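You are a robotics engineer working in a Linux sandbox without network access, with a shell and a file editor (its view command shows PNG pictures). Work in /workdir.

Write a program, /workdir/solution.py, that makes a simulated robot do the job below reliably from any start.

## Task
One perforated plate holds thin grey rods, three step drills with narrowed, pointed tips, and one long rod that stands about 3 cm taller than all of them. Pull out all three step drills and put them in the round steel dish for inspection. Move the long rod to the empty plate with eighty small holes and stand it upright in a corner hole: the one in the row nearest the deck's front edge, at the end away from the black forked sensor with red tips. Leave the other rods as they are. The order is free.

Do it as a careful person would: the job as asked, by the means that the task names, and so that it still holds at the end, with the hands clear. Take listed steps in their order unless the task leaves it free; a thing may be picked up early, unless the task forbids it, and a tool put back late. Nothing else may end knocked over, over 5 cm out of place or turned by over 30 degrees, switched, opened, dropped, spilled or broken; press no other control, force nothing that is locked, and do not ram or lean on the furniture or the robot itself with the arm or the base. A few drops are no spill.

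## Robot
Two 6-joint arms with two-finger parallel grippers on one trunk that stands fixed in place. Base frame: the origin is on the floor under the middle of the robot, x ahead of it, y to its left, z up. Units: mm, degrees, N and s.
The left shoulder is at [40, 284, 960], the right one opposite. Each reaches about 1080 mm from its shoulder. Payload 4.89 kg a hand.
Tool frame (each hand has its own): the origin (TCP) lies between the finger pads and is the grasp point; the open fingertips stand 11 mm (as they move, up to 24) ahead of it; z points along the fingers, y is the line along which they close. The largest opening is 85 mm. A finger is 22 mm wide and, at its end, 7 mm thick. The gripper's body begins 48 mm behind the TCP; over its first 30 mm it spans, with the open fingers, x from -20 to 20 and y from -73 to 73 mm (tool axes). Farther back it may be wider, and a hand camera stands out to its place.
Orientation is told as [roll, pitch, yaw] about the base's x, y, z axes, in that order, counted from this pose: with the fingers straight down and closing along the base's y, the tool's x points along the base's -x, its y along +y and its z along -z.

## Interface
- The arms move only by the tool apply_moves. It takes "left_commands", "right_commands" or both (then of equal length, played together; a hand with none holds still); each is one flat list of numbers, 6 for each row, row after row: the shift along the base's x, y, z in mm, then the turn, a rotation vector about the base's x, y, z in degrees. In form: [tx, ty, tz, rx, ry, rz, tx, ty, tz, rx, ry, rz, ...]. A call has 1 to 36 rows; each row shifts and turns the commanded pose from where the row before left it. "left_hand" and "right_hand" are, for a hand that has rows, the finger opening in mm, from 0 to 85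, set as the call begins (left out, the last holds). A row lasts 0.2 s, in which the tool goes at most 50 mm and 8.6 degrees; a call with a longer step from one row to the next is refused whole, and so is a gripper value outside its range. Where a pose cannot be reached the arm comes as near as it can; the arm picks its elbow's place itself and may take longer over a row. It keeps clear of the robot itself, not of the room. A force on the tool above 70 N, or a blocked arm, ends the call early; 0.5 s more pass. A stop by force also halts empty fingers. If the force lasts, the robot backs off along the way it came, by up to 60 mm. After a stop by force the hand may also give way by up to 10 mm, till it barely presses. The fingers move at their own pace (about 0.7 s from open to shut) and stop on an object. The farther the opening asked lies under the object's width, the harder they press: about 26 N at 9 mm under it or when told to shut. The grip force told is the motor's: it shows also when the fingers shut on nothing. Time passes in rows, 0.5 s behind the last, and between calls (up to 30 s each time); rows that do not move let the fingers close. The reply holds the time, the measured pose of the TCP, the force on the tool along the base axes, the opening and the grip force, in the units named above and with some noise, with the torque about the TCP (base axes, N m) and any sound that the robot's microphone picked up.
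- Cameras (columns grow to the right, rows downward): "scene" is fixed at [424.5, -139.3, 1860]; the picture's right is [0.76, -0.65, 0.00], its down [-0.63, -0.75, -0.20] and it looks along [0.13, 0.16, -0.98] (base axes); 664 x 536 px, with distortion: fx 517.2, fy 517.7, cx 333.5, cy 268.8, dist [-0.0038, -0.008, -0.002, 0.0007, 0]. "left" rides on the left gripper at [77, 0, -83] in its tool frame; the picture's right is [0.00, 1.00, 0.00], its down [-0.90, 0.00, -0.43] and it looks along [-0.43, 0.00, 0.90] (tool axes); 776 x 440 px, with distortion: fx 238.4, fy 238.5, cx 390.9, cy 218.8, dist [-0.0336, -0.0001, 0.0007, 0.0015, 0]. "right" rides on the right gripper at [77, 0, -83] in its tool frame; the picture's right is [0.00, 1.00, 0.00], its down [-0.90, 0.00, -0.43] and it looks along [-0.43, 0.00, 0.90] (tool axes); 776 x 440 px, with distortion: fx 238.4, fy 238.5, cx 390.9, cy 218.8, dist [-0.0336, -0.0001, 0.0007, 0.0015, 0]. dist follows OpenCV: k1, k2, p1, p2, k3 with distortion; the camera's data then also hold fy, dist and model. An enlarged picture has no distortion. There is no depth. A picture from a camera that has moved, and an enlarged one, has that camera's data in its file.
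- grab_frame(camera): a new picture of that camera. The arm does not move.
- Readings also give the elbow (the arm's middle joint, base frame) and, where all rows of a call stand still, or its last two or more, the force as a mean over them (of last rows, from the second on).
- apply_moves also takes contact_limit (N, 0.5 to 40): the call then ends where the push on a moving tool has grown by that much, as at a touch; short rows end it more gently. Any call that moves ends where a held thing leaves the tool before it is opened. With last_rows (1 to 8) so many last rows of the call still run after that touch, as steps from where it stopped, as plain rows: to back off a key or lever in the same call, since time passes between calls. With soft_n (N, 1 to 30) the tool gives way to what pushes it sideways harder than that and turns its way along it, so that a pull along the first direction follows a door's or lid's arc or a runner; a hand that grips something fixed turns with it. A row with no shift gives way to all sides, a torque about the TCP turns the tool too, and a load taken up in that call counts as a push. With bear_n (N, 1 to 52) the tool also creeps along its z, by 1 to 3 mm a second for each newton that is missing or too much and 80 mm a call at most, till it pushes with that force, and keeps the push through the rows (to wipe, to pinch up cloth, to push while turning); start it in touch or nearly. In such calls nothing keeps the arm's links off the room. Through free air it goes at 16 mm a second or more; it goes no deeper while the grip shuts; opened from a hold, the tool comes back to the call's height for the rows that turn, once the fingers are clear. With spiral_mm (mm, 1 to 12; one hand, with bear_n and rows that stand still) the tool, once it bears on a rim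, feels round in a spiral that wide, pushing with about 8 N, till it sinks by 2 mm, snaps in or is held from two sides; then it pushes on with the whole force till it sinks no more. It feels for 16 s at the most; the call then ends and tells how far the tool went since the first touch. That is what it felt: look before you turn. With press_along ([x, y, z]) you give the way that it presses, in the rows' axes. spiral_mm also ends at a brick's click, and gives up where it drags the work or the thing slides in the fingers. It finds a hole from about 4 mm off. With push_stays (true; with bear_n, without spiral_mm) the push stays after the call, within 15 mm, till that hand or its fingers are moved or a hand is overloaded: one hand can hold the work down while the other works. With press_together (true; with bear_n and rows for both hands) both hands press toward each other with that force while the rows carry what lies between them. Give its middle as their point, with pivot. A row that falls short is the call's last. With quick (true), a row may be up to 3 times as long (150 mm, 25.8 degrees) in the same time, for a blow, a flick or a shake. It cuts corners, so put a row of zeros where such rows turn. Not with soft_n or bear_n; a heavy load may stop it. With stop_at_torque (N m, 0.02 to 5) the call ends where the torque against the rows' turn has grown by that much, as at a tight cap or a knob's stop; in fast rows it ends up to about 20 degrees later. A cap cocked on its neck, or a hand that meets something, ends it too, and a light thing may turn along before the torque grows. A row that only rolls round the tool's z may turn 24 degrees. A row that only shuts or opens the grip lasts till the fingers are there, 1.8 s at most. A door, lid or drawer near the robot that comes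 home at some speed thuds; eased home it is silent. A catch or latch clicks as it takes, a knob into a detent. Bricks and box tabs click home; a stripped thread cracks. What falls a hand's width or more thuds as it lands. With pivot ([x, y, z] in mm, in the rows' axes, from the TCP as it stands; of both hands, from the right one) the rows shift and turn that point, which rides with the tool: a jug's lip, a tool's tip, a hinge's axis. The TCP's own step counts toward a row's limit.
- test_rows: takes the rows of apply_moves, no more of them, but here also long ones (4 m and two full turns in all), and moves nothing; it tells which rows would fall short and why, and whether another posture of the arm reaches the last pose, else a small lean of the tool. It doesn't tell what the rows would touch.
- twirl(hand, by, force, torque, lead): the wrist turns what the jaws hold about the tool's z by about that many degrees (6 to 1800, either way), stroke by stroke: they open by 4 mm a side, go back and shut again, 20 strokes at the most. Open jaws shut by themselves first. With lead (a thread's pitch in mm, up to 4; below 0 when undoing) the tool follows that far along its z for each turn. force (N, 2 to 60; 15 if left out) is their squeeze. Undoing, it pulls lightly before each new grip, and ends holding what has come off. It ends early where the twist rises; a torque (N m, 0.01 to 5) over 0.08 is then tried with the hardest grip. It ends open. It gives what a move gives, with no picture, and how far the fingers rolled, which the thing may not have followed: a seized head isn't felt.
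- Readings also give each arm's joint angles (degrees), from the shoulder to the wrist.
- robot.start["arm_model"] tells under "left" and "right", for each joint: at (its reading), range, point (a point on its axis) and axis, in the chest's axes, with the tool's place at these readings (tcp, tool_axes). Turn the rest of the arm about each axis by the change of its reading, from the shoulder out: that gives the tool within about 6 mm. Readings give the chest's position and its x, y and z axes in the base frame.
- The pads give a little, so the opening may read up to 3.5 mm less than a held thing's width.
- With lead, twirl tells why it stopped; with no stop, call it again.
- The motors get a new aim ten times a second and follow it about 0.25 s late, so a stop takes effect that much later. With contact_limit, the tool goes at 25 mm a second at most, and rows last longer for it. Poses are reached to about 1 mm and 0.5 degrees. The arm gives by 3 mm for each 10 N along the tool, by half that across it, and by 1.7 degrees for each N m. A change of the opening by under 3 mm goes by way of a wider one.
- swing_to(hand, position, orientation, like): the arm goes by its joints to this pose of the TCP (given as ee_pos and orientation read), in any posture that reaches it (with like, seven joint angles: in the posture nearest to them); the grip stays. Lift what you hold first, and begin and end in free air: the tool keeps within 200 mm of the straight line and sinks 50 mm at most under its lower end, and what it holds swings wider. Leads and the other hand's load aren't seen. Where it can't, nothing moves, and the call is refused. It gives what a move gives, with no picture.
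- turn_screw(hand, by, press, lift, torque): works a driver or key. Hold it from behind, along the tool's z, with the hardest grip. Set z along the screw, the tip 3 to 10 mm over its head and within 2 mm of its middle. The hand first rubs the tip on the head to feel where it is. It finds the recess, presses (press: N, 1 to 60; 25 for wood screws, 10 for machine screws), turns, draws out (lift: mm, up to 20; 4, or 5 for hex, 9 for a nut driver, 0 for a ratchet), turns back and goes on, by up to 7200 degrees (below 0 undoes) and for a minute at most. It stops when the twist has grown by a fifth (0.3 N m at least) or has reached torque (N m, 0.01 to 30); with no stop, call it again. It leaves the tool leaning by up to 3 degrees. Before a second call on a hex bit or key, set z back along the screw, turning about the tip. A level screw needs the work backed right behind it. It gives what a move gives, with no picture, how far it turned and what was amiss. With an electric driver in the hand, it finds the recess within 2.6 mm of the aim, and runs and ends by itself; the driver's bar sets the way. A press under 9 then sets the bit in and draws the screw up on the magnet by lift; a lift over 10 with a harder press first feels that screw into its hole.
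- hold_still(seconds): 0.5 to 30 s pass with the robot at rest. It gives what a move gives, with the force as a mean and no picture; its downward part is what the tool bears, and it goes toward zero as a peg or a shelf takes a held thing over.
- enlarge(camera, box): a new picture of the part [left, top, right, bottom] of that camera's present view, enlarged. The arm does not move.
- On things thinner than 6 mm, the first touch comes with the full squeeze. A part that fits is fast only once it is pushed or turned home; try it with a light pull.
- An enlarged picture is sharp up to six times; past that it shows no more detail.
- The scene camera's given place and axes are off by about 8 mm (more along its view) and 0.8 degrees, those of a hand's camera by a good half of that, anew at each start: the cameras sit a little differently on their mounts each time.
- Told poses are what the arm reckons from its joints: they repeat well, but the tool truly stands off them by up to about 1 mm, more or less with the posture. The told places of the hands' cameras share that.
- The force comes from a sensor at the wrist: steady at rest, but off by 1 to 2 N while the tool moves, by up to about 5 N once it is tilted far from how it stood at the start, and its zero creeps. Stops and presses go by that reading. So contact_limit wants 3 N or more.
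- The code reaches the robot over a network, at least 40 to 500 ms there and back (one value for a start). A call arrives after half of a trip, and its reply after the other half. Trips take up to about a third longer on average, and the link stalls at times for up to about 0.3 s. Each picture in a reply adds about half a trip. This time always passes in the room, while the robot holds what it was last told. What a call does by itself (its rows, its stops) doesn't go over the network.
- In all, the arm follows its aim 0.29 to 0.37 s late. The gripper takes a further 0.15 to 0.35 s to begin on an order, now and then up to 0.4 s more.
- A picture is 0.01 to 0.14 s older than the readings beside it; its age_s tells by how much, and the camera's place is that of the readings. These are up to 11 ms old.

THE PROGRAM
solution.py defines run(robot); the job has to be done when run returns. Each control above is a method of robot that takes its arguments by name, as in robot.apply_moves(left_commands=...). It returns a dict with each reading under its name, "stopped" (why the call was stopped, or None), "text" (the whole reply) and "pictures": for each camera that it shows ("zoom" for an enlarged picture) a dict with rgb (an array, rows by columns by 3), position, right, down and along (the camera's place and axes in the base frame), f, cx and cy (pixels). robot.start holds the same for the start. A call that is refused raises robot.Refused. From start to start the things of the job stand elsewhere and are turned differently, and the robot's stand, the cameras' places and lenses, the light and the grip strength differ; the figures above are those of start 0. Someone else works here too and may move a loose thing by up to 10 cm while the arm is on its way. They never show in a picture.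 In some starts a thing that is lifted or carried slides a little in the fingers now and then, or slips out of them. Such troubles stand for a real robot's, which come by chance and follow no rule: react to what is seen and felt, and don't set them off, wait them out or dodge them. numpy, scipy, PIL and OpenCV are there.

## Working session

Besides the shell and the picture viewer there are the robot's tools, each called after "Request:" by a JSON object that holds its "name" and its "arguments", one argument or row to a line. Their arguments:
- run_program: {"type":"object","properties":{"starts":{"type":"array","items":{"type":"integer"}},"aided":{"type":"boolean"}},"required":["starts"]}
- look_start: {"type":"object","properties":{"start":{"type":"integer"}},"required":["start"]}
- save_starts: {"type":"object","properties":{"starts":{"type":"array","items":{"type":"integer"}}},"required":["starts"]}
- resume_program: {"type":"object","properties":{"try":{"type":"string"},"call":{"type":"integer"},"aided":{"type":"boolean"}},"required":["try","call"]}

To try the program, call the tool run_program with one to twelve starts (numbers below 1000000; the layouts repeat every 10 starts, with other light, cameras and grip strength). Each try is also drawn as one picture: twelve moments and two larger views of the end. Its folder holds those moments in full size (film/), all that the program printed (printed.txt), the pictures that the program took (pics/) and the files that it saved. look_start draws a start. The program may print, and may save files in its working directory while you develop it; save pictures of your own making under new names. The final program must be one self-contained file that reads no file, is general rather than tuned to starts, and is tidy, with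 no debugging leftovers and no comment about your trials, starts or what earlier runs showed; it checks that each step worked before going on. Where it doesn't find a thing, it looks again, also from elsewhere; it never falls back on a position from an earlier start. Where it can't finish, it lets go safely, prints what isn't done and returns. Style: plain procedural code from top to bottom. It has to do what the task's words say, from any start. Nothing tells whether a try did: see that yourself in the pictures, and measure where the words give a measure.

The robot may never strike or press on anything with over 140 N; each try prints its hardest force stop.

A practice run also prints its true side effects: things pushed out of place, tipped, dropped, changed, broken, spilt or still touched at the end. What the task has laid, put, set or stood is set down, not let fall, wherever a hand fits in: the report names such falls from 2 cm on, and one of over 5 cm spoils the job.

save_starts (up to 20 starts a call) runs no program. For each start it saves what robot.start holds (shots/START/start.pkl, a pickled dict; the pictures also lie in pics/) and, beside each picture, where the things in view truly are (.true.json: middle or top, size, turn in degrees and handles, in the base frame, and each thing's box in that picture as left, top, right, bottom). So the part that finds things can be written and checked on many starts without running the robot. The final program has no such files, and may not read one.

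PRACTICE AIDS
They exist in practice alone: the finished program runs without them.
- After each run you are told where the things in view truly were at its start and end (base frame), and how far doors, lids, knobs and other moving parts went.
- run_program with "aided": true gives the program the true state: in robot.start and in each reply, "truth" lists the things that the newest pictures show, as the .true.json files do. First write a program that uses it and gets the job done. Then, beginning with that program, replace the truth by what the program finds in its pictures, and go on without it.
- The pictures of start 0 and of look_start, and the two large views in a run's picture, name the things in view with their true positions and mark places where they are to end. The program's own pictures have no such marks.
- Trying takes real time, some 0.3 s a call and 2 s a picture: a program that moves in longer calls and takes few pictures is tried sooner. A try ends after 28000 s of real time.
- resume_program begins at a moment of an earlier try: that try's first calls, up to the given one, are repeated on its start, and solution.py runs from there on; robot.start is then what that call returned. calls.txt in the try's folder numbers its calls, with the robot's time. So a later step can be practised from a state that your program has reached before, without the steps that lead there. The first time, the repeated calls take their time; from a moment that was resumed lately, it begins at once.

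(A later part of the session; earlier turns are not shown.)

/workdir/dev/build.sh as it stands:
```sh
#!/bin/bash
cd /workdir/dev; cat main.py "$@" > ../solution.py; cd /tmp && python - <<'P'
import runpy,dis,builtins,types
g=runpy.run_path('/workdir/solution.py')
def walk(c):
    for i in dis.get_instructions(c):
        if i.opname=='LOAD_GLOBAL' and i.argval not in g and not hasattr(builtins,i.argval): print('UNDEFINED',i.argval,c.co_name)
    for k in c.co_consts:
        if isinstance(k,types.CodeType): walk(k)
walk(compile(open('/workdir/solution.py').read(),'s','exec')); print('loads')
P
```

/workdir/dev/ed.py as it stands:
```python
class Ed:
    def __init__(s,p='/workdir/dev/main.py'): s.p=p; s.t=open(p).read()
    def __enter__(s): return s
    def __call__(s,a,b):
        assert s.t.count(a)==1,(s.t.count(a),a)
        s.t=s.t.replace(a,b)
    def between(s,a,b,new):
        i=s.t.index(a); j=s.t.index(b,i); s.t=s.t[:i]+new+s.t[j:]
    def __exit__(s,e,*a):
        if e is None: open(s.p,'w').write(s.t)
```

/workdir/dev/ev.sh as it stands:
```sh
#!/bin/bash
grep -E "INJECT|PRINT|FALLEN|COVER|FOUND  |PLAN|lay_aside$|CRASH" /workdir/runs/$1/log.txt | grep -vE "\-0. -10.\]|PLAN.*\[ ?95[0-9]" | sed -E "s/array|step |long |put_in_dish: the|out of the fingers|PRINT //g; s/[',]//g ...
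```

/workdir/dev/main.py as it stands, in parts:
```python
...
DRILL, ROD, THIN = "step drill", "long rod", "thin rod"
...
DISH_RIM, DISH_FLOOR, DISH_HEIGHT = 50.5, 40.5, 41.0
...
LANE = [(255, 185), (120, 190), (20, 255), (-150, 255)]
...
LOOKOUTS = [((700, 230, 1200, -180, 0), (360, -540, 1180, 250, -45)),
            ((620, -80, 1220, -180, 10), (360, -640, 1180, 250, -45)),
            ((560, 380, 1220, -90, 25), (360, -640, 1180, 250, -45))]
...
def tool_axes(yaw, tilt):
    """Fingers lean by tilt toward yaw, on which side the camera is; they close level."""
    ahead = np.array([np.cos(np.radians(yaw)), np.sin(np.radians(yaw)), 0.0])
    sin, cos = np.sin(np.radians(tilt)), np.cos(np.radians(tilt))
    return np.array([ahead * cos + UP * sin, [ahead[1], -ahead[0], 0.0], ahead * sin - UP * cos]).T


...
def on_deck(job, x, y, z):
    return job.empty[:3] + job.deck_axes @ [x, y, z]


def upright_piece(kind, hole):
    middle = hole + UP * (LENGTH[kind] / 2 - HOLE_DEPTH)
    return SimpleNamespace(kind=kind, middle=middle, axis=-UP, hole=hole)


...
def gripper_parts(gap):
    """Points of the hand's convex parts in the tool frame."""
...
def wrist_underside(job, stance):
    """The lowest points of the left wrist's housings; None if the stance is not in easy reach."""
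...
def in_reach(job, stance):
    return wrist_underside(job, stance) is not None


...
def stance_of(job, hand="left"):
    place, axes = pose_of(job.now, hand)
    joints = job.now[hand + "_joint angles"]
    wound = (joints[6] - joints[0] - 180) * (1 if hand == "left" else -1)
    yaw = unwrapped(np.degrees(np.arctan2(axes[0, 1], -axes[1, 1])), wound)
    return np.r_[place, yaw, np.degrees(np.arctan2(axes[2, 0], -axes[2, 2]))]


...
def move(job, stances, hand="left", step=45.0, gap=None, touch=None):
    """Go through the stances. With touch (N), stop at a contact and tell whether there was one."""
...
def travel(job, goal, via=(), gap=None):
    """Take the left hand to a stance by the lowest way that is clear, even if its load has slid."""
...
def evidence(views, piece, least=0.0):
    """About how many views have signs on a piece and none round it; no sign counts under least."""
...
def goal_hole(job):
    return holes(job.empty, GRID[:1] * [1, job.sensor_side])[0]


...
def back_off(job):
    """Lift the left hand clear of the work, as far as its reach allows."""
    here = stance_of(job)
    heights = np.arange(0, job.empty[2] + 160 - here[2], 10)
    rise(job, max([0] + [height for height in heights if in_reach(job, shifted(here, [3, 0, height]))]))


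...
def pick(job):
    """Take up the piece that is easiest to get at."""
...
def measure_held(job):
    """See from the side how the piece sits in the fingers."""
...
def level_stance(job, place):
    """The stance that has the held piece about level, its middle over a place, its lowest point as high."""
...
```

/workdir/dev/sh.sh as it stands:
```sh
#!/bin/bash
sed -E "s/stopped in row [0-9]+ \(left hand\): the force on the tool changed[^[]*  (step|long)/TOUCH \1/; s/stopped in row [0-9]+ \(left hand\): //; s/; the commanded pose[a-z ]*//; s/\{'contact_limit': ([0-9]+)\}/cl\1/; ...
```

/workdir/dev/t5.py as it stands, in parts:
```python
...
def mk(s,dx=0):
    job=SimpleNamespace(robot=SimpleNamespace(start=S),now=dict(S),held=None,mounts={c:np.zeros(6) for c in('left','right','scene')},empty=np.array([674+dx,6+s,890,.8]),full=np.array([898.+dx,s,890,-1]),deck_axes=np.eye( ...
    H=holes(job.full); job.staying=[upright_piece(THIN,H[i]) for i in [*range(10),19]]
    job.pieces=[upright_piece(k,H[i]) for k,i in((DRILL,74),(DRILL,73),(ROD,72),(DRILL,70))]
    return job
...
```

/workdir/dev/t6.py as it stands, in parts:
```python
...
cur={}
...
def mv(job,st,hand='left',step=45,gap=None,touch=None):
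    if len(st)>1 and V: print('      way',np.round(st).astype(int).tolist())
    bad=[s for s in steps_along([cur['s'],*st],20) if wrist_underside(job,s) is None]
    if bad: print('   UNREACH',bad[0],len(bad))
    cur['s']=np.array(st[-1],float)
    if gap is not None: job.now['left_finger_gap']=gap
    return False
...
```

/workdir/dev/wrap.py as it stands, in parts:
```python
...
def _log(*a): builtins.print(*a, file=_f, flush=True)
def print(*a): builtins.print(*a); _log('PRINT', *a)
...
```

Request:
{"name": "run_program", "arguments": {
  "starts": [110,113,118,119]
}}

```text
start 110: the program ran to its end; ended at 272 s after 123 calls; force stops 0; side effects: none; picture: runs/010_start110/film.png
truly, at the start (base frame, mm): step drill middle [958.0, -79.0, 906.0], turned 10.0 degrees; weighing dish middle [420.0, -121.0, 820.0], turned 38.0 degrees; step drill middle [959.0, -10.0, 906.0], turned -90.0 degrees; step drill middle [958.0, -27.0, 906.0], turned -40.0 degrees; long carbide rod middle [958.0, -44.0, 924.0], turned -90.0 degrees; plate D row 1 hole 10 top [614.0, -72.0, 865.0], turned -89.0 degrees; green start button middle [536.0, -385.0, 850.0], slid to -0.0 (shut 0.0, open 4.0); black stop button middle [536.0, -435.0, 850.0], slid to -0.0 (shut 0.0, open 4.0); blue count clear button middle [536.0, -485.0, 850.0], slid to -0.0 (shut 0.0, open 4.0); console emergency stop middle [519.0, -600.0, 935.0], slid to 0.0 (shut 0.0, open 8.0); eighty-hole perforated plate middle [674.0, 6.0, 876.0], turned -89.0 degrees; cell light switch middle [531.0, -556.0, 852.0], turned to 90.0 degrees (shut 0.0, open 90.0); thin carbide rod middle [838.0, 78.0, 907.0], turned -90.0 degrees; thin carbide rod middle [838.0, 61.0, 907.0],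 turned -53.0 degrees; thin carbide rod middle [838.0, 44.0, 907.0], turned -16.0 degrees; main switch middle [531.0, -631.0, 852.0], turned to 90.0 degrees (shut 0.0, open 90.0)
truly, at the end (base frame, mm): step drill middle [421.0, -116.0, 822.0], turned -92.0 degrees; weighing dish middle [420.0, -126.0, 820.0], turned 39.0 degrees; step drill middle [420.0, -125.0, 816.0], turned 82.0 degrees; step drill middle [419.0, -135.0, 821.0], turned 147.0 degrees; long carbide rod middle [615.0, -73.0, 924.0], turned -80.0 degrees; plate D row 1 hole 10 top [616.0, -73.0, 865.0], turned -89.0 degrees; console emergency stop middle [519.0, -600.0, 935.0], slid to 0.0 (shut 0.0, open 8.0); eighty-hole perforated plate middle [675.0, 6.0, 876.0], turned -89.0 degrees; green start button middle [536.0, -385.0, 850.0], slid to -0.0 (shut 0.0, open 4.0); cell light switch middle [531.0, -556.0, 852.0], turned to 90.0 degrees (shut 0.0, open 90.0); blue count clear button middle [536.0, -485.0, 850.0], slid to -0.0 (shut 0.0, open 4.0); main switch middle [531.0, -631.0, 852.0], turned to 90.0 degrees (shut 0.0, open 90.0); black stop button middle [536.0, -435.0, 850.0], slid to -0.0 (shut 0.0, open 4.0); thin carbide rod middle [836.0, -76.0, 907.0], turned -117.0 degrees; thin carbide rod middle [836.0, -59.0, 907.0], turned -154.0 degrees; thin carbide rod middle [836.0, -42.0, 907.0], turned 169.0 degrees
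truly, parts that move: green start button slides from 0 (shut) to 4 (open) mm: -0 at the start, -0 to -0 on the way, -0 at the end; black stop button slides from 0 (shut) to 4 (open) mm: -0 at the start, -0 to -0 on the way, -0 at the end; blue count clear button slides from 0 (shut) to 4 (open) mm: -0 at the start, -0 to -0 on the way, -0 at the end; console emergency stop slides from 0 (shut) to 8 (open) mm: 0 at the start, 0 to 0 on the way, 0 at the end; cell light switch turns from 0 (shut) to 90 (open) degrees: 90 at the start, 90 to 90 on the way, 90 at the end; main switch turns from 0 (shut) to 90 (open) degrees: 90 at the start, 90 to 90 on the way, 90 at the end; jaws drawer slides from 0 (shut) to 420 (open) mm: 0 at the start, 0 to 0 on the way, 0 at the end
Done: the three step drills lie in the dish and the long rod stands in its hole.

start 113: the program crashed; ended at 139 s after 78 calls; force stops 0; side effects: none; picture: runs/010_start113/film.png
truly, at the start (base frame, mm): step drill middle [958.0, -79.0, 906.0], turned 10.0 degrees; weighing dish middle [384.0, 21.0, 820.0], turned 70.0 degrees; step drill middle [959.0, -10.0, 906.0], turned -90.0 degrees; step drill middle [958.0, -27.0, 906.0], turned -40.0 degrees; long carbide rod middle [958.0, -44.0, 924.0], turned -90.0 degrees; plate D row 1 hole 10 top [614.0, -72.0, 865.0], turned -89.0 degrees; green start button middle [536.0, -385.0, 850.0], slid to -0.0 (shut 0.0, open 4.0); black stop button middle [536.0, -435.0, 850.0], slid to -0.0 (shut 0.0, open 4.0); eighty-hole perforated plate middle [674.0, 6.0, 876.0], turned -89.0 degrees; blue count clear button middle [536.0, -485.0, 850.0], slid to -0.0 (shut 0.0, open 4.0); console emergency stop middle [519.0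, -600.0, 935.0], slid to 0.0 (shut 0.0, open 8.0); thin carbide rod middle [838.0, 78.0, 907.0], turned -90.0 degrees; cell light switch middle [531.0, -556.0, 852.0], turned to 90.0 degrees (shut 0.0, open 90.0); thin carbide rod middle [838.0, 61.0, 907.0], turned -53.0 degrees; thin carbide rod middle [838.0, 44.0, 907.0], turned -16.0 degrees; thin carbide rod middle [856.0, 78.0, 907.0], turned -90.0 degrees
truly, at the end (base frame, mm): step drill middle [958.0, -79.0, 906.0], turned 10.0 degrees; weighing dish middle [384.0, 21.0, 820.0], turned 70.0 degrees; step drill middle [462.0, 262.0, 806.0], turned 94.0 degrees; step drill middle [958.0, -27.0, 906.0], turned -40.0 degrees; long carbide rod middle [958.0, -44.0, 924.0], turned -90.0 degrees; plate D row 1 hole 10 top [614.0, -72.0, 865.0], turned -89.0 degrees; eighty-hole perforated plate middle [674.0, 6.0, 876.0], turned -89.0 degrees; thin carbide rod middle [837.0, 9.0, 907.0], turned 58.0 degrees; thin carbide rod middle [838.0, 27.0, 907.0], turned 21.0 degrees; thin carbide rod middle [837.0, -8.0, 907.0], turned 95.0 degrees; thin carbide rod middle [838.0, 44.0, 907.0], turned -16.0 degrees; thin carbide rod middle [837.0, -25.0, 907.0], turned 132.0 degrees; thin carbide rod middle [838.0, 61.0, 907.0], turned -53.0 degrees; thin carbide rod middle [836.0, -42.0, 907.0], turned 169.0 degrees; thin carbide rod middle [838.0, 78.0, 907.0], turned -90.0 degrees; thin carbide rod middle [836.0, -59.0, 907.0], turned -154.0 degrees
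truly, parts that move: green start button slides from 0 (shut) to 4 (open) mm: -0 at the start, -0 to -0 on the way, -0 at the end; black stop button slides from 0 (shut) to 4 (open) mm: -0 at the start, -0 to -0 on the way, -0 at the end; blue count clear button slides from 0 (shut) to 4 (open) mm: -0 at the start, -0 to -0 on the way, -0 at the end; console emergency stop slides from 0 (shut) to 8 (open) mm: 0 at the start, 0 to 0 on the way, 0 at the end; cell light switch turns from 0 (shut) to 90 (open) degrees: 90 at the start, 90 to 90 on the way, 90 at the end; main switch turns from 0 (shut) to 90 (open) degrees: 90 at the start, 90 to 90 on the way, 90 at the end; jaws drawer slides from 0 (shut) to 420 (open) mm: 0 at the start, 0 to 0 on the way, 0 at the end; collets drawer slides from 0 (shut) to 420 (open) mm: 0 at the start, 0 to 0 on the way, 0 at the end
put_in_dish: the step drill slipped out of the fingers
Traceback (most recent call last):
  File "solution.py", line 1084, in run
    try: _run(robot)
         ~~~~^^^^^^^
  File "solution.py", line 1021, in run
    troubles = 0 if attempt(job, step) else troubles + 1
                    ~~~~~~~^^^^^^^^^^^
  File "solution.py", line 998, in attempt
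    step(job, *arguments)
    ~~~~^^^^^^^^^^^^^^^^^
  File "solution.py", line 1054, in g
    try: r = f(*a, **k)
             ~^^^^^^^^^
  File "solution.py", line 802, in search
    piece = fit_fallen(job, views, missing(job))
  File "solution.py", line 1057, in g
    if after: after(r, *a, **k)
              ~~~~~^^^^^^^^^^^^
  File "solution.py", line 1080, in <lambda>
    _hook('fit_fallen', lambda r, *a: _log('FALLEN', round(r[0], 2), r[1].middle, 10 * r[1].axis))
                                                           ~^^^
TypeError: 'types.SimpleNamespace' object is not subscriptable

start 118: the program crashed; ended at 232 s after 98 calls; force stops 0; side effects: none; picture: runs/010_start118/film.png
truly, at the start (base frame, mm): step drill middle [958.0, -128.0, 906.0], turned 10.0 degrees; weighing dish middle [357.0, -157.0, 820.0], turned -70.0 degrees; step drill middle [959.0, -60.0, 906.0], turned -90.0 degrees; step drill middle [958.0, -77.0, 906.0], turned -40.0 degrees; long carbide rod middle [958.0, -94.0, 924.0], turned -90.0 degrees; plate D row 1 hole 10 top [614.0, -122.0, 865.0], turned -89.0 degrees; green start button middle [536.0, -435.0, 850.0], slid to -0.0 (shut 0.0, open 4.0); black stop button middle [536.0, -485.0, 850.0], slid to -0.0 (shut 0.0, open 4.0); eighty-hole perforated plate middle [674.0, -44.0, 876.0], turned -89.0 degrees; blue count clear button middle [536.0, -535.0, 850.0], slid to -0.0 (shut 0.0, open 4.0); console emergency stop middle [519.0, -650.0, 935.0], slid to 0.0 (shut 0.0, open 8.0); cell light switch middle [532.0, -606.0, 852.0], turned to 90.0 degrees (shut 0.0, open 90.0); thin carbide rod middle [838.0, 28.0, 907.0], turned -90.0 degrees; thin carbide rod middle [838.0, 11.0,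 907.0], turned -53.0 degrees; thin carbide rod middle [838.0, -6.0, 907.0], turned -16.0 degrees; thin carbide rod middle [856.0, 28.0, 907.0], turned -90.0 degrees
truly, at the end (base frame, mm): step drill middle [957.0, -129.0, 906.0], turned 10.0 degrees; weighing dish middle [357.0, -158.0, 820.0], turned -70.0 degrees; step drill middle [357.0, -157.0, 816.0], turned 111.0 degrees; step drill middle [440.0, 136.0, 806.0], turned -69.0 degrees; long carbide rod middle [958.0, -94.0, 924.0], turned -90.0 degrees; plate D row 1 hole 10 top [614.0, -122.0, 865.0], turned -89.0 degrees; eighty-hole perforated plate middle [674.0, -44.0, 876.0], turned -89.0 degrees; thin carbide rod middle [837.0, -58.0, 907.0], turned 95.0 degrees; thin carbide rod middle [837.0, -75.0, 907.0], turned 132.0 degrees; thin carbide rod middle [837.0, -40.0, 907.0], turned 58.0 degrees; thin carbide rod middle [836.0, -92.0, 907.0], turned 169.0 degrees; thin carbide rod middle [837.0, -23.0, 907.0], turned 21.0 degrees; thin carbide rod middle [836.0, -109.0, 907.0], turned -154.0 degrees; thin carbide rod middle [838.0, -6.0, 907.0], turned -16.0 degrees; thin carbide rod middle [836.0, -126.0, 907.0], turned -117.0 degrees; thin carbide rod middle [838.0, 11.0, 907.0], turned -53.0 degrees
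truly, parts that move: green start button slides from 0 (shut) to 4 (open) mm: -0 at the start, -0 to -0 on the way, -0 at the end; black stop button slides from 0 (shut) to 4 (open) mm: -0 at the start, -0 to -0 on the way, -0 at the end; blue count clear button slides from 0 (shut) to 4 (open) mm: -0 at the start, -0 to -0 on the way, -0 at the end; console emergency stop slides from 0 (shut) to 8 (open) mm: 0 at the start, 0 to 0 on the way, 0 at the end; cell light switch turns from 0 (shut) to 90 (open) degrees: 90 at the start, 90 to 90 on the way, 90 at the end; main switch turns from 0 (shut) to 90 (open) degrees: 90 at the start, 90 to 90 on the way, 90 at the end; jaws drawer slides from 0 (shut) to 420 (open) mm: 0 at the start, 0 to 0 on the way, 0 at the end
put_in_dish: the step drill slipped out of the fingers
Traceback (most recent call last):
  File "solution.py", line 1084, in run
    try: _run(robot)
         ~~~~^^^^^^^
  File "solution.py", line 1021, in run
    troubles = 0 if attempt(job, step) else troubles + 1
                    ~~~~~~~^^^^^^^^^^^
  File "solution.py", line 998, in attempt
    step(job, *arguments)
    ~~~~^^^^^^^^^^^^^^^^^
  File "solution.py", line 1054, in g
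    try: r = f(*a, **k)
             ~^^^^^^^^^
  File "solution.py", line 802, in search
    piece = fit_fallen(job, views, missing(job))
  File "solution.py", line 1057, in g
    if after: after(r, *a, **k)
              ~~~~~^^^^^^^^^^^^
  File "solution.py", line 1080, in <lambda>
    _hook('fit_fallen', lambda r, *a: _log('FALLEN', round(r[0], 2), r[1].middle, 10 * r[1].axis))
                                                           ~^^^
TypeError: 'types.SimpleNamespace' object is not subscriptable

start 119: the program crashed; ended at 154 s after 78 calls; force stops 0; side effects: none; picture: runs/010_start119/film.png
truly, at the start (base frame, mm): step drill middle [958.0, -29.0, 906.0], turned 10.0 degrees; weighing dish middle [332.0, 2.0, 820.0], turned -34.0 degrees; step drill middle [959.0, 40.0, 906.0], turned -90.0 degrees; step drill middle [958.0, 23.0, 906.0], turned -40.0 degrees; long carbide rod middle [958.0, 6.0, 924.0], turned -90.0 degrees; plate D row 1 hole 10 top [614.0, -22.0, 865.0], turned -89.0 degrees; green start button middle [536.0, -335.0, 850.0], slid to -0.0 (shut 0.0, open 4.0); black stop button middle [536.0, -385.0, 850.0], slid to -0.0 (shut 0.0, open 4.0); eighty-hole perforated plate middle [674.0, 56.0, 876.0], turned -89.0 degrees; blue count clear button middle [536.0, -435.0, 850.0], slid to -0.0 (shut 0.0, open 4.0); console emergency stop middle [519.0, -550.0, 935.0], slid to 0.0 (shut 0.0, open 8.0); cell light switch middle [531.0, -506.0, 852.0], turned to 90.0 degrees (shut 0.0, open 90.0); thin carbide rod middle [838.0, 128.0, 907.0], turned -90.0 degrees; thin carbide rod middle [838.0, 111.0, 907.0], turned -53.0 degrees; thin carbide rod middle [838.0, 94.0, 907.0], turned -16.0 degrees;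 thin carbide rod middle [838.0, 77.0, 907.0], turned 21.0 degrees
truly, at the end (base frame, mm): step drill middle [958.0, -29.0, 906.0], turned 10.0 degrees; weighing dish middle [332.0, 2.0, 820.0], turned -34.0 degrees; step drill middle [438.0, 173.0, 806.0], turned -106.0 degrees; step drill middle [958.0, 23.0, 906.0], turned -40.0 degrees; long carbide rod middle [958.0, 6.0, 924.0], turned -90.0 degrees; plate D row 1 hole 10 top [614.0, -22.0, 865.0], turned -89.0 degrees; eighty-hole perforated plate middle [674.0, 56.0, 876.0], turned -89.0 degrees; thin carbide rod middle [837.0, 59.0, 907.0], turned 58.0 degrees; thin carbide rod middle [837.0, 42.0, 907.0], turned 95.0 degrees; thin carbide rod middle [838.0, 77.0, 907.0], turned 21.0 degrees; thin carbide rod middle [837.0, 25.0, 907.0], turned 132.0 degrees; thin carbide rod middle [838.0, 94.0, 907.0], turned -16.0 degrees; thin carbide rod middle [836.0, 8.0, 907.0], turned 169.0 degrees; thin carbide rod middle [838.0, 111.0, 907.0], turned -53.0 degrees; thin carbide rod middle [836.0, -9.0, 907.0], turned -154.0 degrees; thin carbide rod middle [838.0, 128.0, 907.0], turned -90.0 degrees
truly, parts that move: green start button slides from 0 (shut) to 4 (open) mm: -0 at the start, -0 to -0 on the way, -0 at the end; black stop button slides from 0 (shut) to 4 (open) mm: -0 at the start, -0 to -0 on the way, -0 at the end; blue count clear button slides from 0 (shut) to 4 (open) mm: -0 at the start, -0 to -0 on the way, -0 at the end; console emergency stop slides from 0 (shut) to 8 (open) mm: 0 at the start, 0 to 0 on the way, 0 at the end; cell light switch turns from 0 (shut) to 90 (open) degrees: 90 at the start, 90 to 90 on the way, 90 at the end; main switch turns from 0 (shut) to 90 (open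) degrees: 90 at the start, 90 to 90 on the way, 90 at the end; jaws drawer slides from 0 (shut) to 420 (open) mm: 0 at the start, 0 to 0 on the way, 0 at the end; collets drawer slides from 0 (shut) to 420 (open) mm: 0 at the start, 0 to 0 on the way, 0 at the end
put_in_dish: the step drill slipped out of the fingers
Traceback (most recent call last):
  File "solution.py", line 1084, in run
    try: _run(robot)
         ~~~~^^^^^^^
  File "solution.py", line 1021, in run
    troubles = 0 if attempt(job, step) else troubles + 1
                    ~~~~~~~^^^^^^^^^^^
  File "solution.py", line 998, in attempt
    step(job, *arguments)
    ~~~~^^^^^^^^^^^^^^^^^
  File "solution.py", line 1054, in g
    try: r = f(*a, **k)
             ~^^^^^^^^^
  File "solution.py", line 802, in search
    piece = fit_fallen(job, views, missing(job))
  File "solution.py", line 1057, in g
    if after: after(r, *a, **k)
              ~~~~~^^^^^^^^^^^^
  File "solution.py", line 1080, in <lambda>
    _hook('fit_fallen', lambda r, *a: _log('FALLEN', round(r[0], 2), r[1].middle, 10 * r[1].axis))
                                                           ~^^^
TypeError: 'types.SimpleNamespace' object is not subscriptable
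```

```bash
cd /workdir/dev; python - <<'E'
from ed import Ed
with Ed('/workdir/dev/wrap.py') as r:
    r("        if after: after(r, *a, **k)\n","        try:\n            if after: after(r, *a, **k)\n        except Exception as e: _log('LOGERR', name, repr(e))\n")
    r("lambda r, *a: _log('FALLEN', round(r[0], 2), r[1].middle, 10 * r[1].axis)","lambda r, job, v, k: _log('FALLEN', r and (r.kind, round(evidence(v, r), 2), r.middle, 10 * r.axis))")
E
./build.sh wrap.py; for s in 113 118 119; do grep -B5 -m1 "slipped" ../runs/010_start$s/log.txt | ./sh.sh; echo; done; ./ev.sh 010_start110; grep -E "MEASURED|TOUCH|force on" ../runs/010_start110/log.txt | ./sh.sh | cut -c1-110
```

```text
loads
 l 65.8 29 [954.2 6.5 920.8 -77.9 70. ] gap 24.2 cl5 
 l 67.8 4 [954.5 6.6 920.8 -77.9 70. ] gap 10.9 g0.0 
 l 70.1 8 [955.1 7. 956. -77.9 70. ] gap 10.9 cl15 
 l 71.8 5 [ 954.7 6.6 1025.5 -78. 69.9] gap 10.9 
>> put_in_dish
PRINT put_in_dish: the step drill slipped out of the fingers

 l 139.2 29 [951.8 -61.6 920.6 -71.6 70. ] gap 24.4 cl5 
 l 141.6 4 [952.2 -61.4 920.5 -71.6 70. ] gap 10.8 g0.0 
 l 144.3 8 [952.2 -61.6 955.3 -71.7 70. ] gap 10.8 cl15 
 l 146.5 5 [ 952.4 -61.7 1025.8 -71.7 69.7] gap 10.8 
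>> put_in_dish
PRINT put_in_dish: the step drill slipped out of the fingers

 l 72.7 29 [957.6 56.1 920.7 -84.2 70.2] gap 24.0 cl5 
 l 75.0 4 [957.5 56.1 920.8 -84.2 70.2] gap 10.8 g0.0 
 l 77.5 8 [957.5 56. 956.2 -84.2 70.1] gap 10.8 cl15 
 l 79.4 5 [ 957.5 55.7 1025.7 -84.3 70.1] gap 10.8 
>> put_in_dish
PRINT put_in_dish: the step drill slipped out of the fingers

COVER 0.25 [rod drill drill]
COVER 0.42 [rod drill]
COVER 0.61 []
Done: the three drills lie in the dish and the rod stands in its hole.
MEASURED [-7. 0. 20.9] slant 69.0 tilt 88.8 true 
 l 99.2 24 [ 404.8 -120.6 833.2 -180.1 -21.2] gap 10.7 cl4 the force on the tool changed by as much as was ask
MEASURED [-7. 0. 20.9] slant 69.0 tilt 89.0 true 
 l 148.4 24 [ 403.7 -127.2 847.9 -180. -21.1] gap 10.7 cl4 the force on the tool changed by as much as was ask
MEASURED [-9.1 0. 12.5] slant 66.0 tilt 1.1 true 
 l 189.5 24 [608.5 -66.6 960.7 -49.9 66.1] gap 10.7 cl4 the force on the tool changed by as much as was asked
MEASURED [-7. 0. 17.4] slant 65.0 tilt 90.2 true 
 l 252.2 24 [ 404.4 -115.4 852.1 -179.8 -25.1] gap 10.7 cl4 the force on the tool changed by as much as was as
 l 257.2 23 [ 398.6 -115.8 856.8 -180.3 -24.9] gap 10.7 cl4 the force on the tool changed by as much as was as
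 l 262.8 24 [ 410.2 -115.2 851. -180.3 -24.9] gap 10.7 cl4 the force on the tool changed by as much as was ask
```

```bash
cd /workdir/runs; for r in 006_start1 007* ; do echo "$r: $(grep -E "MEASURED|slipped" $r/log.txt | sed -E 's/.*true //; s/PRINT.*/SLIP/; s/ +/ /g; s/step/d/; s/long/R/; s/tilt /t/' | tr '\n' ';')"; done; tail -n +1 010_start113/calls.txt | sed -n 36,44p | cut -c1-260
```

```text
006_start1: SLIP;d [-9. -0.5 20.2] t90;R [-4.4 0.5 14.1] t0;d [-6.1 0.2 23.9] t83;d [ 4.1 -0.1 17.5] t81;
007_start0: d [-4.2 0.5 24.9] t90;d [-1.2 0.1 25. ] t90;R [-5.6 0.9 14.1] t0;d [-4.2 0.2 23.2] t85;
007_start2: d [-4.6 -0.1 23.1] t90;d [-4.9 0.5 24.2] t90;R [-7.5 1. 13.4] t0;d [-6.1 0.6 21.2] t89;
007_start4: d [-4.4 0.3 25. ] t90;d [-4.6 -0.3 23.1] t88;R [-9.7 0.2 14.4] t0;d [-7.1 0.1 21. ] t90;
007_start5: d [-20.2 0.2 28.5] t90;d [-8.8 -0.2 23.3] t89;d [-8.7 -0. 24.6] t88;d [-8.7 -0.1 24.8] t88;d [-8.5 0.3 25.7] t84;R [-11.1 -0.3 14. ] t0;d [-25.3 0.4 34.7] t84;SLIP;d [-0.9 0.3 19.7] t90;
007_start6: d [-5.1 -0.1 23.2] t90;d [-4.9 -0.4 23.9] t87;R [-27.6 -0.3 23.4] t0;d [-7.5 0.1 21.7] t90;d [-6.8 -0.2 21.5] t90;d [-6.9 -0.1 21.6] t88;d [-6.6 0.5 22.2] t89;SLIP;d [-22.2 -0.7 19.6] t82;
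007_start7: d [-4.9 -0.7 23.1] t89;d [-6. -0.3 24.5] t88;R [-5. -0.4 13.4] t1;SLIP;d [-3.1 -0.6 18.3] t90;
36 65.8 s apply_moves
37 67.8 s apply_moves
38 70.1 s apply_moves
39 71.8 s apply_moves
40 78.8 s apply_moves
41 81.1 s apply_moves
42 85.2 s apply_moves
43 85.4 s enlarge
44 87.8 s apply_moves
```

```bash
cd /workdir/runs; grep PLAN 010_start11[0389]/log.txt | sed -E 's/array//g; s/ +/ /g; s/.log.txt:PLAN//' | cut -c1-130; for r in 008_start11 008_start13 008_start12; do grep -E "PLAN|MEASURED|INJECT" $r/log.txt | sed -E "s/PLAN.*24.0, array/PLAN/; s/ +/ /g" | grep -B1 MEASURED | grep -v '^--' | cut -c1-100 | paste - - ; done
```

```text
010_start110 ('step drill', 7.3, ([954.6, 6.7, 919.1, -78. , 70. ]), 24.0, ([-7.5, 0. , 20.6]), 70)
010_start110 ('step drill', 7.5, ([952.5, -11. , 919.1, -72. , 70. ]), 24.0, ([-7.5, 0. , 20.6]), 70)
010_start110 ('long rod', 11.9, ([953.2, -36.9, 934.9, -60. , 65. ]), 24.0, ([-7.3, 0. , 12.6]), 65)
010_start110 ('step drill', 9.4, ([952.2, -67. , 918.8, -69. , 65. ]), 24.0, ([-7.3, 0. , 17.1]), 65)
010_start113 ('step drill', 7.3, ([954.5, 6.3, 919.4, -78. , 70. ]), 24.0, ([-7.5, 0. , 20.6]), 70)
010_start118 ('step drill', 7.3, ([955.1, -43.1, 919.7, -78. , 70. ]), 24.0, ([-7.5, 0. , 20.6]), 70)
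010_start118 ('step drill', 7.5, ([953.1, -60.7, 919.7, -72. , 70. ]), 24.0, ([-7.5, 0. , 20.6]), 70)
010_start119 ('step drill', 8.1, ([957.5, 55.8, 920.3, -84. , 70. ]), 24.0, ([-7.5, 0. , 18.5]), 70)
PLAN([-7.5, 0. , 20.6]), 70)	MEASURED [-8.4 0. 21.6] slant 70.0 tilt 89.6 true step [-7.6 0.5 21. ] tilt 89
PLAN([-6.9, 0. , 18.2]), 60)	MEASURED [-7.7 0. 19.5] slant 60.0 tilt 84.9 true step [-7.7 -0.4 18.7] tilt 85
PLAN([ 0. , -0. , 19.5]), 90)	MEASURED [ 3.5 0. 20.2] slant 90.0 tilt 90.0 true step [ 3.5 -0.4 19.2] tilt 90
PLAN ('long rod', 2.7, array([ 488.3, -127.3, 826.2, -193.3, -30. ]), 31.5, array([-10.3, 0. , 31.1]	MEASURED [-2.8 0. 19.5] slant 65.0 tilt 4.8 true long [-1.7 0.3 18.9] tilt 5
PLAN([-7.5, 0. , 20.6]), 70)	MEASURED [-9.1 0. 20.2] slant 70.0 tilt 90.4 true step [-7.4 -0.1 20.2] tilt 90
PLAN([-7.3, 0. , 17.1]), 65)	MEASURED [-8.4 0. 16. ] slant 65.0 tilt 90.0 true step [-7.5 -0.6 15.7] tilt 90
PLAN([ 0. , -0. , 19.5]), 90)	MEASURED [-7. 0. 18.8] slant 90.0 tilt 90.1 true step [-6.8 -0.4 19.6] tilt 90
PLAN([ 6. , -0. , 21.4]), 65)	MEASURED [ 4.9 0. 22.3] slant 65.0 tilt 0.1 true long [ 5.1 -0.2 21.6] tilt 0
PLAN([-7.5, 0. , 18.5]), 70)	MEASURED [-9.1 0. 18.8] slant 69.0 tilt 89.2 true step [-8.6 0.5 19.8] tilt 90
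PLAN([-6.9, 0. , 18.2]), 60)	MEASURED [-13.3 0. 20.9] slant 57.0 tilt 81.9 true step [-7.1 0.3 17.8] tilt 85
PLAN([-7.8, -0. , 33.9]), 50)	MEASURED [-3.5 0. 18.8] slant 42.0 tilt 7.9 true step [-14.4 -0.1 30.9] tilt 6
PLAN([-7.5, 0. , 15.8]), 70)	MEASURED [-9.8 0. 18.8] slant 66.0 tilt 86.0 true step [-9.5 -0.2 18.4] tilt 86
```

```bash
cd /workdir/dev; python - <<'E'
from ed import Ed
with Ed() as r:
    r('def travel(job, goal, via=(), gap=None):','def travel(job, goal, routes=(), gap=None):')
    r('''    """Take the left hand to a stance by the lowest way that is clear, even if its load has slid."""''',
      '''    """Take the left hand to a stance by the lowest way that is clear, even if its load has slid.
    The routes, each a list of stances to pass, are tried before the straight way and detours."""''')
    r('product((via, (), *detours)','product((*routes, (), *detours)')
    r('''    """Carry the held drill over the bare deck to the dish, and lower it until it touches down."""''',
      '''    """Carry the held drill over the bare deck, turn it level by the dish and lower it until it touches."""''')
    r('''    via = np.linspace(here, beside, len(lane))
    via[:, :2] = np.reshape(lane, (-1, 3))[:, :2]
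    travel(job, beside, via)
''','''    heights = np.linspace(here[2], beside[2], len(lane) + 1)
    route = [np.r_[spot[:2], height, here[3:]] for spot, height in zip([*lane, beside], heights)]
    travel(job, beside, [route[:count] for count in range(len(route), 0, -1)])
''')
    r('[0, 110 * side, DISH_HEIGHT + 45]','[0, 130 * side, DISH_HEIGHT + 45]')
E
cat > t13.py <<'E'
from t6 import *
import t6,sys
def rep(job): return [upright_piece(ROD,goal_hole(job))]
main.read_empty_plate=rep
def mv2(job,st,*a,**k):
    if len(st)>1 and job.held and job.held.kind==DRILL and len(job.pieces) in(3,): print('   ',' '.join(','.join(map(str,x)) for x in np.round(st).astype(int)))
    return mv(job,st,*a,**k)
main.move=mv2
for s,dish in ((0,(420,-121)),(-50,(419,-154)),(50,(413,189)),(0,(384,21)),(0,(311,-33)),(-50,(311,-28)),(50,(348,370)),(0,(463,22)),(-50,(357,-157)),(50,(332,2)))[int(sys.argv[1])::2]:
    job=mk(s,0); job.dish[:2]=dish; job.to_do=[ROD]+[DRILL]*3; job.once_standing=[]; cur['s']=np.array([840,59+s,1081,-45,27.])
    print(s,dish)
    while job.pieces:
        try: pick(job); (stand_rod if job.held.kind==ROD else put_in_dish)(job); back_off(job)
        except Trouble as e: print(e); break
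E
export OMP_NUM_THREADS=1; time (python t13.py 0 > /tmp/a.txt 2>&1 & python t13.py 1 > /tmp/b.txt 2>&1; wait); cat /tmp/a.txt /tmp/b.txt
```

```text
0 (420, -121)
    955,7,1025,-78,70 929,191,1025,-78,70 794,196,996,-78,70 694,261,967,-78,70 524,261,938,-78,70 406,9,920,-78,70 406,9,920,-180,-20 406,9,908,-180,-20
50 (413, 189)
    957,55,1024,-84,70 929,241,1024,-84,70 794,246,995,-84,70 694,311,965,-84,70 524,311,936,-84,70 400,319,920,-84,70 400,319,920,-180,-20 400,319,906,-180,-20
0 (311, -33)
    955,7,1025,-78,70 929,191,1025,-78,70 794,196,1020,-78,70 694,261,1020,-78,70 524,261,1020,-78,70 297,97,1020,-78,70 297,97,1020,-180,-20 297,97,908,-180,-20
50 (348, 370)
    957,55,1024,-84,70 929,241,1024,-84,70 794,246,995,-84,70 694,311,965,-84,70 524,311,936,-84,70 360,234,920,-84,70 360,234,920,-25,-20 360,234,906,-25,-20
-50 (357, -157)
    955,-43,1025,-78,70 929,141,1025,-78,70 794,146,996,-78,70 694,211,967,-78,70 524,211,938,-78,70 343,-27,920,-78,70 343,-27,920,-180,-20 343,-27,908,-180,-20
-50 (419, -154)
    955,-43,1025,-78,70 929,141,1025,-78,70 794,146,996,-78,70 694,211,967,-78,70 524,211,938,-78,70 405,-24,920,-78,70 405,-24,920,-180,-20 405,-24,908,-180,-20
0 (384, 21)
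    955,7,1025,-78,70 929,191,1025,-78,70 794,196,996,-78,70 694,261,967,-78,70 524,261,938,-78,70 370,151,920,-78,70 370,151,920,-180,-20 370,151,908,-180,-20
-50 (311, -28)
    955,-43,1025,-78,70 929,141,1025,-78,70 794,146,1020,-78,70 694,211,1020,-78,70 524,211,1020,-78,70 297,102,1020,-78,70 297,102,1020,-180,-20 297,102,908,-180,-20
0 (463, 22)
    955,7,1025,-78,70 929,191,1025,-78,70 794,196,996,-78,70 694,261,967,-78,70 524,261,938,-78,70 449,152,920,-78,70 449,152,920,-180,-20 449,152,908,-180,-20
50 (332, 2)
    957,55,1024,-84,70 929,241,1024,-84,70 794,246,995,-84,70 694,311,965,-84,70 524,311,936,-84,70 319,132,920,-84,70 319,132,920,-180,-20 319,132,906,-180,-20
real	0m44.849s
user	1m27.515s
sys	0m0.187s
```

```bash
cd /workdir/dev; cat > probe.py <<'E'

def run(robot):
    np.set_printoptions(precision=0, suppress=True)
    job = SimpleNamespace(robot=robot, now=dict(robot.start), held=None)
    move(job, [LOOKOUTS[0][1]], "right"); move(job, [LOOKOUTS[0][0], (524,261,1000,-78,70)])
    for yaw, tilt in ((-78,70),(-60,65)):
      for y in (-130, 0, 100, 240, 330):
        out = []
        for x in (450, 400, 350, 320, 290):
            s = np.array([x, y, 940, yaw, tilt], float)
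            if not in_reach(job, s): out.append('-'); continue
            try: move(job, [s]); out.append(round(float(np.linalg.norm(stance_of(job) - s))))
            except Trouble as e: out.append(str(e)[:40] + str(stance_of(job))); break
        move(job, [np.array([470, y, 960, yaw, tilt], float)])
        print(yaw, y, out)
E
./build.sh probe.py
```

```text
loads
```

Request:
{"name": "run_program", "arguments": {
  "starts": [4],
  "aided": true
}}

```text
start 4: the program ran to its end; ended at 69 s after 46 calls; force stops 0; side effects: none; picture: runs/011_start4/film.png
truly, at the start (base frame, mm): step drill middle [958.0, -79.0, 906.0], turned 10.0 degrees; weighing dish middle [311.0, -33.0, 820.0], turned -21.0 degrees; step drill middle [959.0, -10.0, 906.0], turned -90.0 degrees; step drill middle [958.0, -27.0, 906.0], turned -40.0 degrees; long carbide rod middle [958.0, -44.0, 924.0], turned -90.0 degrees; plate D row 1 hole 10 top [614.0, -72.0, 865.0], turned -89.0 degrees; eighty-hole perforated plate middle [674.0, 6.0, 876.0], turned -89.0 degrees; green start button middle [536.0, -385.0, 850.0], slid to -0.0 (shut 0.0, open 4.0); black stop button middle [536.0, -435.0, 850.0], slid to -0.0 (shut 0.0, open 4.0); blue count clear button middle [536.0, -485.0, 850.0], slid to -0.0 (shut 0.0, open 4.0); thin carbide rod middle [838.0, 78.0, 907.0], turned -90.0 degrees; thin carbide rod middle [838.0, 61.0, 907.0], turned -53.0 degrees; thin carbide rod middle [838.0, 44.0, 907.0], turned -16.0 degrees; thin carbide rod middle [838.0, 27.0, 907.0], turned 21.0 degrees; thin carbide rod middle [856.0, 78.0, 907.0], turned -90.0 degrees; thin carbide rod middle [837.0, 9.0, 907.0], turned 58.0 degrees
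truly, at the end (base frame, mm): step drill middle [958.0, -79.0, 906.0], turned 10.0 degrees; weighing dish middle [311.0, -33.0, 820.0], turned -21.0 degrees; step drill middle [959.0, -10.0, 906.0], turned -90.0 degrees; step drill middle [958.0, -27.0, 906.0], turned -40.0 degrees; long carbide rod middle [958.0, -44.0, 924.0], turned -90.0 degrees; plate D row 1 hole 10 top [614.0, -72.0, 865.0], turned -89.0 degrees; jaws drawer middle [452.0, 235.0, 687.0], slid to 0.0 (shut 0.0, open 420.0); console emergency stop middle [519.0, -600.0, 935.0], slid to 0.0 (shut 0.0, open 8.0); cell light switch middle [531.0, -556.0, 852.0], turned to 90.0 degrees (shut 0.0, open 90.0); blue count clear button middle [536.0, -485.0, 850.0], slid to -0.0 (shut 0.0, open 4.0); main switch middle [531.0, -631.0, 852.0], turned to 90.0 degrees (shut 0.0, open 90.0); cranked gripper jaw middle [823.0, 298.0, 806.0], turned -90.0 degrees; black stop button middle [536.0, -435.0, 850.0], slid to -0.0 (shut 0.0, open 4.0); eighty-hole perforated plate middle [674.0, 6.0, 876.0], turned -89.0 degrees; green start button middle [536.0, -385.0, 850.0], slid to -0.0 (shut 0.0, open 4.0); collets drawer middle [452.0, 235.0, 557.0], slid to 0.0 (shut 0.0, open 420.0)
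truly, parts that move: green start button slides from 0 (shut) to 4 (open) mm: -0 at the start, -0 to -0 on the way, -0 at the end; black stop button slides from 0 (shut) to 4 (open) mm: -0 at the start, -0 to -0 on the way, -0 at the end; blue count clear button slides from 0 (shut) to 4 (open) mm: -0 at the start, -0 to -0 on the way, -0 at the end; console emergency stop slides from 0 (shut) to 8 (open) mm: 0 at the start, 0 to 0 on the way, 0 at the end; cell light switch turns from 0 (shut) to 90 (open) degrees: 90 at the start, 90 to 90 on the way, 90 at the end; main switch turns from 0 (shut) to 90 (open) degrees: 90 at the start, 90 to 90 on the way, 90 at the end; jaws drawer slides from 0 (shut) to 420 (open) mm: 0 at the start, 0 to 0 on the way, 0 at the end; collets drawer slides from 0 (shut) to 420 (open) mm: 0 at the start, 0 to 0 on the way, 0 at the end
-78 -130 [1, 1, 1, 1, 1]
-78 0 [1, 1, 1, 1, 1]
-78 100 [1, 1, '-', '-', '-']
-78 240 [1, 0, 1, 9, '-']
-78 330 [0, 1, 1, 'the left hand fell short of its aim[343. 330. 940. -78.  70.]']
-60 -130 [1, 1, '-', '-', '-']
-60 0 [1, 1, 0, 1, 0]
-60 100 [1, 0, '-', '-', '-']
-60 240 [1, 'the left hand fell short of its aim[424. 240. 940. -60.  65.]']
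-60 330 [0, 1, 'the left hand fell short of its aim[369. 330. 940. -60.  65.]']
```

```bash
cd /workdir/dev; python - <<'E'
from ed import Ed
with Ed() as r:
    r('    if out < 1.5 * sideways:','    if out < (300 if stance[4] > 45 else 200):')
    r.between('    lane = [on_deck(job, x, y, 0) for','    measure_held(job)\n    for _ in range(4)','''    lane = [here[:3]] + [on_deck(job, x, y, 0) for x, y in LANE if x < far_out + 60]
    side = 1 if lane[-1][1] > job.dish[1] else -1
    beside = level_stance(job, job.dish + [0, 130 * side, DISH_HEIGHT + 45])
    spots = lane[1:-1] + list(np.linspace(lane[-1], beside[:3], 4))
    route = np.linspace(here, np.r_[beside[:3], here[3:]], len(spots))
    route[:, :2] = np.array(spots)[:, :2]
    travel(job, beside, [route[:count] for count in range(len(route), 0, -1)])
''')
E
export OMP_NUM_THREADS=1; time (python t13.py 0 > /tmp/a.txt 2>&1 & python t13.py 1 > /tmp/b.txt 2>&1; wait); cat /tmp/a.txt /tmp/b.txt | sed -E 's/^ +[^ ]+ [^ ]+ [^ ]+ /  /; s/,-78,70|,-84,70//g';  (python t12.py 0 > /tmp/a.txt 2>&1 & python t12.py 1 > /tmp/b.txt 2>&1; wait); cat /tmp/a.txt /tmp/b.txt | grep -v "slipok placed 3"
```

```text
0 (420, -121)
  694,261,986 524,261,967 485,177,947 445,93,928 406,9,920 406,9,920,-180,-20 406,9,908,-180,-20
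50 (413, 189)
  694,311,985 524,311,965 483,314,946 441,316,926 400,319,920 400,319,920,-180,-20 400,319,906,-180,-20
0 (311, -33)
  694,261,986 524,261,967 448,206,947 297,97,908,-180,-20 297,97,908,-180,-20
50 (348, 370)
  694,311,985 524,311,965 469,285,946 360,234,920,-25,-20 360,234,906,-25,-20
-50 (357, -157)
  694,211,986 524,211,967 464,132,947 403,52,928 343,-27,920 343,-27,920,-180,-20 343,-27,908,-180,-20
-50 (419, -154)
  694,211,986 524,211,967 484,133,947 445,54,928 405,-24,920 405,-24,920,-180,-20 405,-24,908,-180,-20
0 (384, 21)
  694,261,986 524,261,967 473,224,947 421,188,928 370,151,908,-180,-20 370,151,908,-180,-20
-50 (311, -28)
  694,211,986 524,211,967 448,175,947 297,102,908,-180,-20 297,102,908,-180,-20
0 (463, 22)
  694,261,986 524,261,967 499,225,947 474,188,928 449,152,920 449,152,920,-180,-20 449,152,908,-180,-20
50 (332, 2)
  694,311,985 524,311,965 456,251,946 387,192,926 319,132,906,-180,-20 319,132,906,-180,-20
tour ok -50 (420, -157)
   UNREACH [ 833.1  132.3 1045.4 -126.2   22.5] 1
tour ok 0 (460, 100)
tour ok 0 (300, 150)
   UNREACH [ 929.   191.   926.  -161.6    0. ] 1
tour ok 50 (311, 370)
tour ok -50 (330, -257)
tour ok 50 (348, 470)
real	0m48.738s
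user	1m33.734s
sys	0m0.168s
```

```bash
cd /workdir/dev; python - <<'E'
from ed import Ed
with Ed() as r:
    r('''    route = np.linspace(here, np.r_[beside[:3], here[3:]], len(spots))
    route[:, :2] = np.array(spots)[:, :2]
''','''    route = [np.r_[spot[:2], max(here[2] - 30 * i, beside[2]), here[3:]] for i, spot in enumerate(spots)]
''')
from t5 import *
job=mk(50)
for s in ([524,311,935,-84,70],[469,285,920,-84,70],[406,9,920,-78,70],[449,152,920,-69,65],[449,152,920,-120,25]): print(wrist_underside(job,np.array(s,float))[[0,-1]].round().tolist(), (np.concatenate(gripper_parts(11.))@tool_axes(*s[3:]).T)[:,2].min()+s[2])
E
./build.sh wrap.py
```

```text
[[349.0, 659.0, 1030.0], [470.0, 464.0, 1030.0]] 908.8820487970091
[[292.0, 631.0, 1016.0], [418.0, 439.0, 1016.0]] 893.8820487970091
[[322.0, 425.0, 866.0], [282.0, 198.0, 866.0]] 893.8820487970091
[[234.0, 513.0, 930.0], [288.0, 290.0, 930.0]] 899.9797869294316
[[421.0, 434.0, 1093.0], [398.0, 205.0, 1093.0]] 893.7971301764721
loads
```

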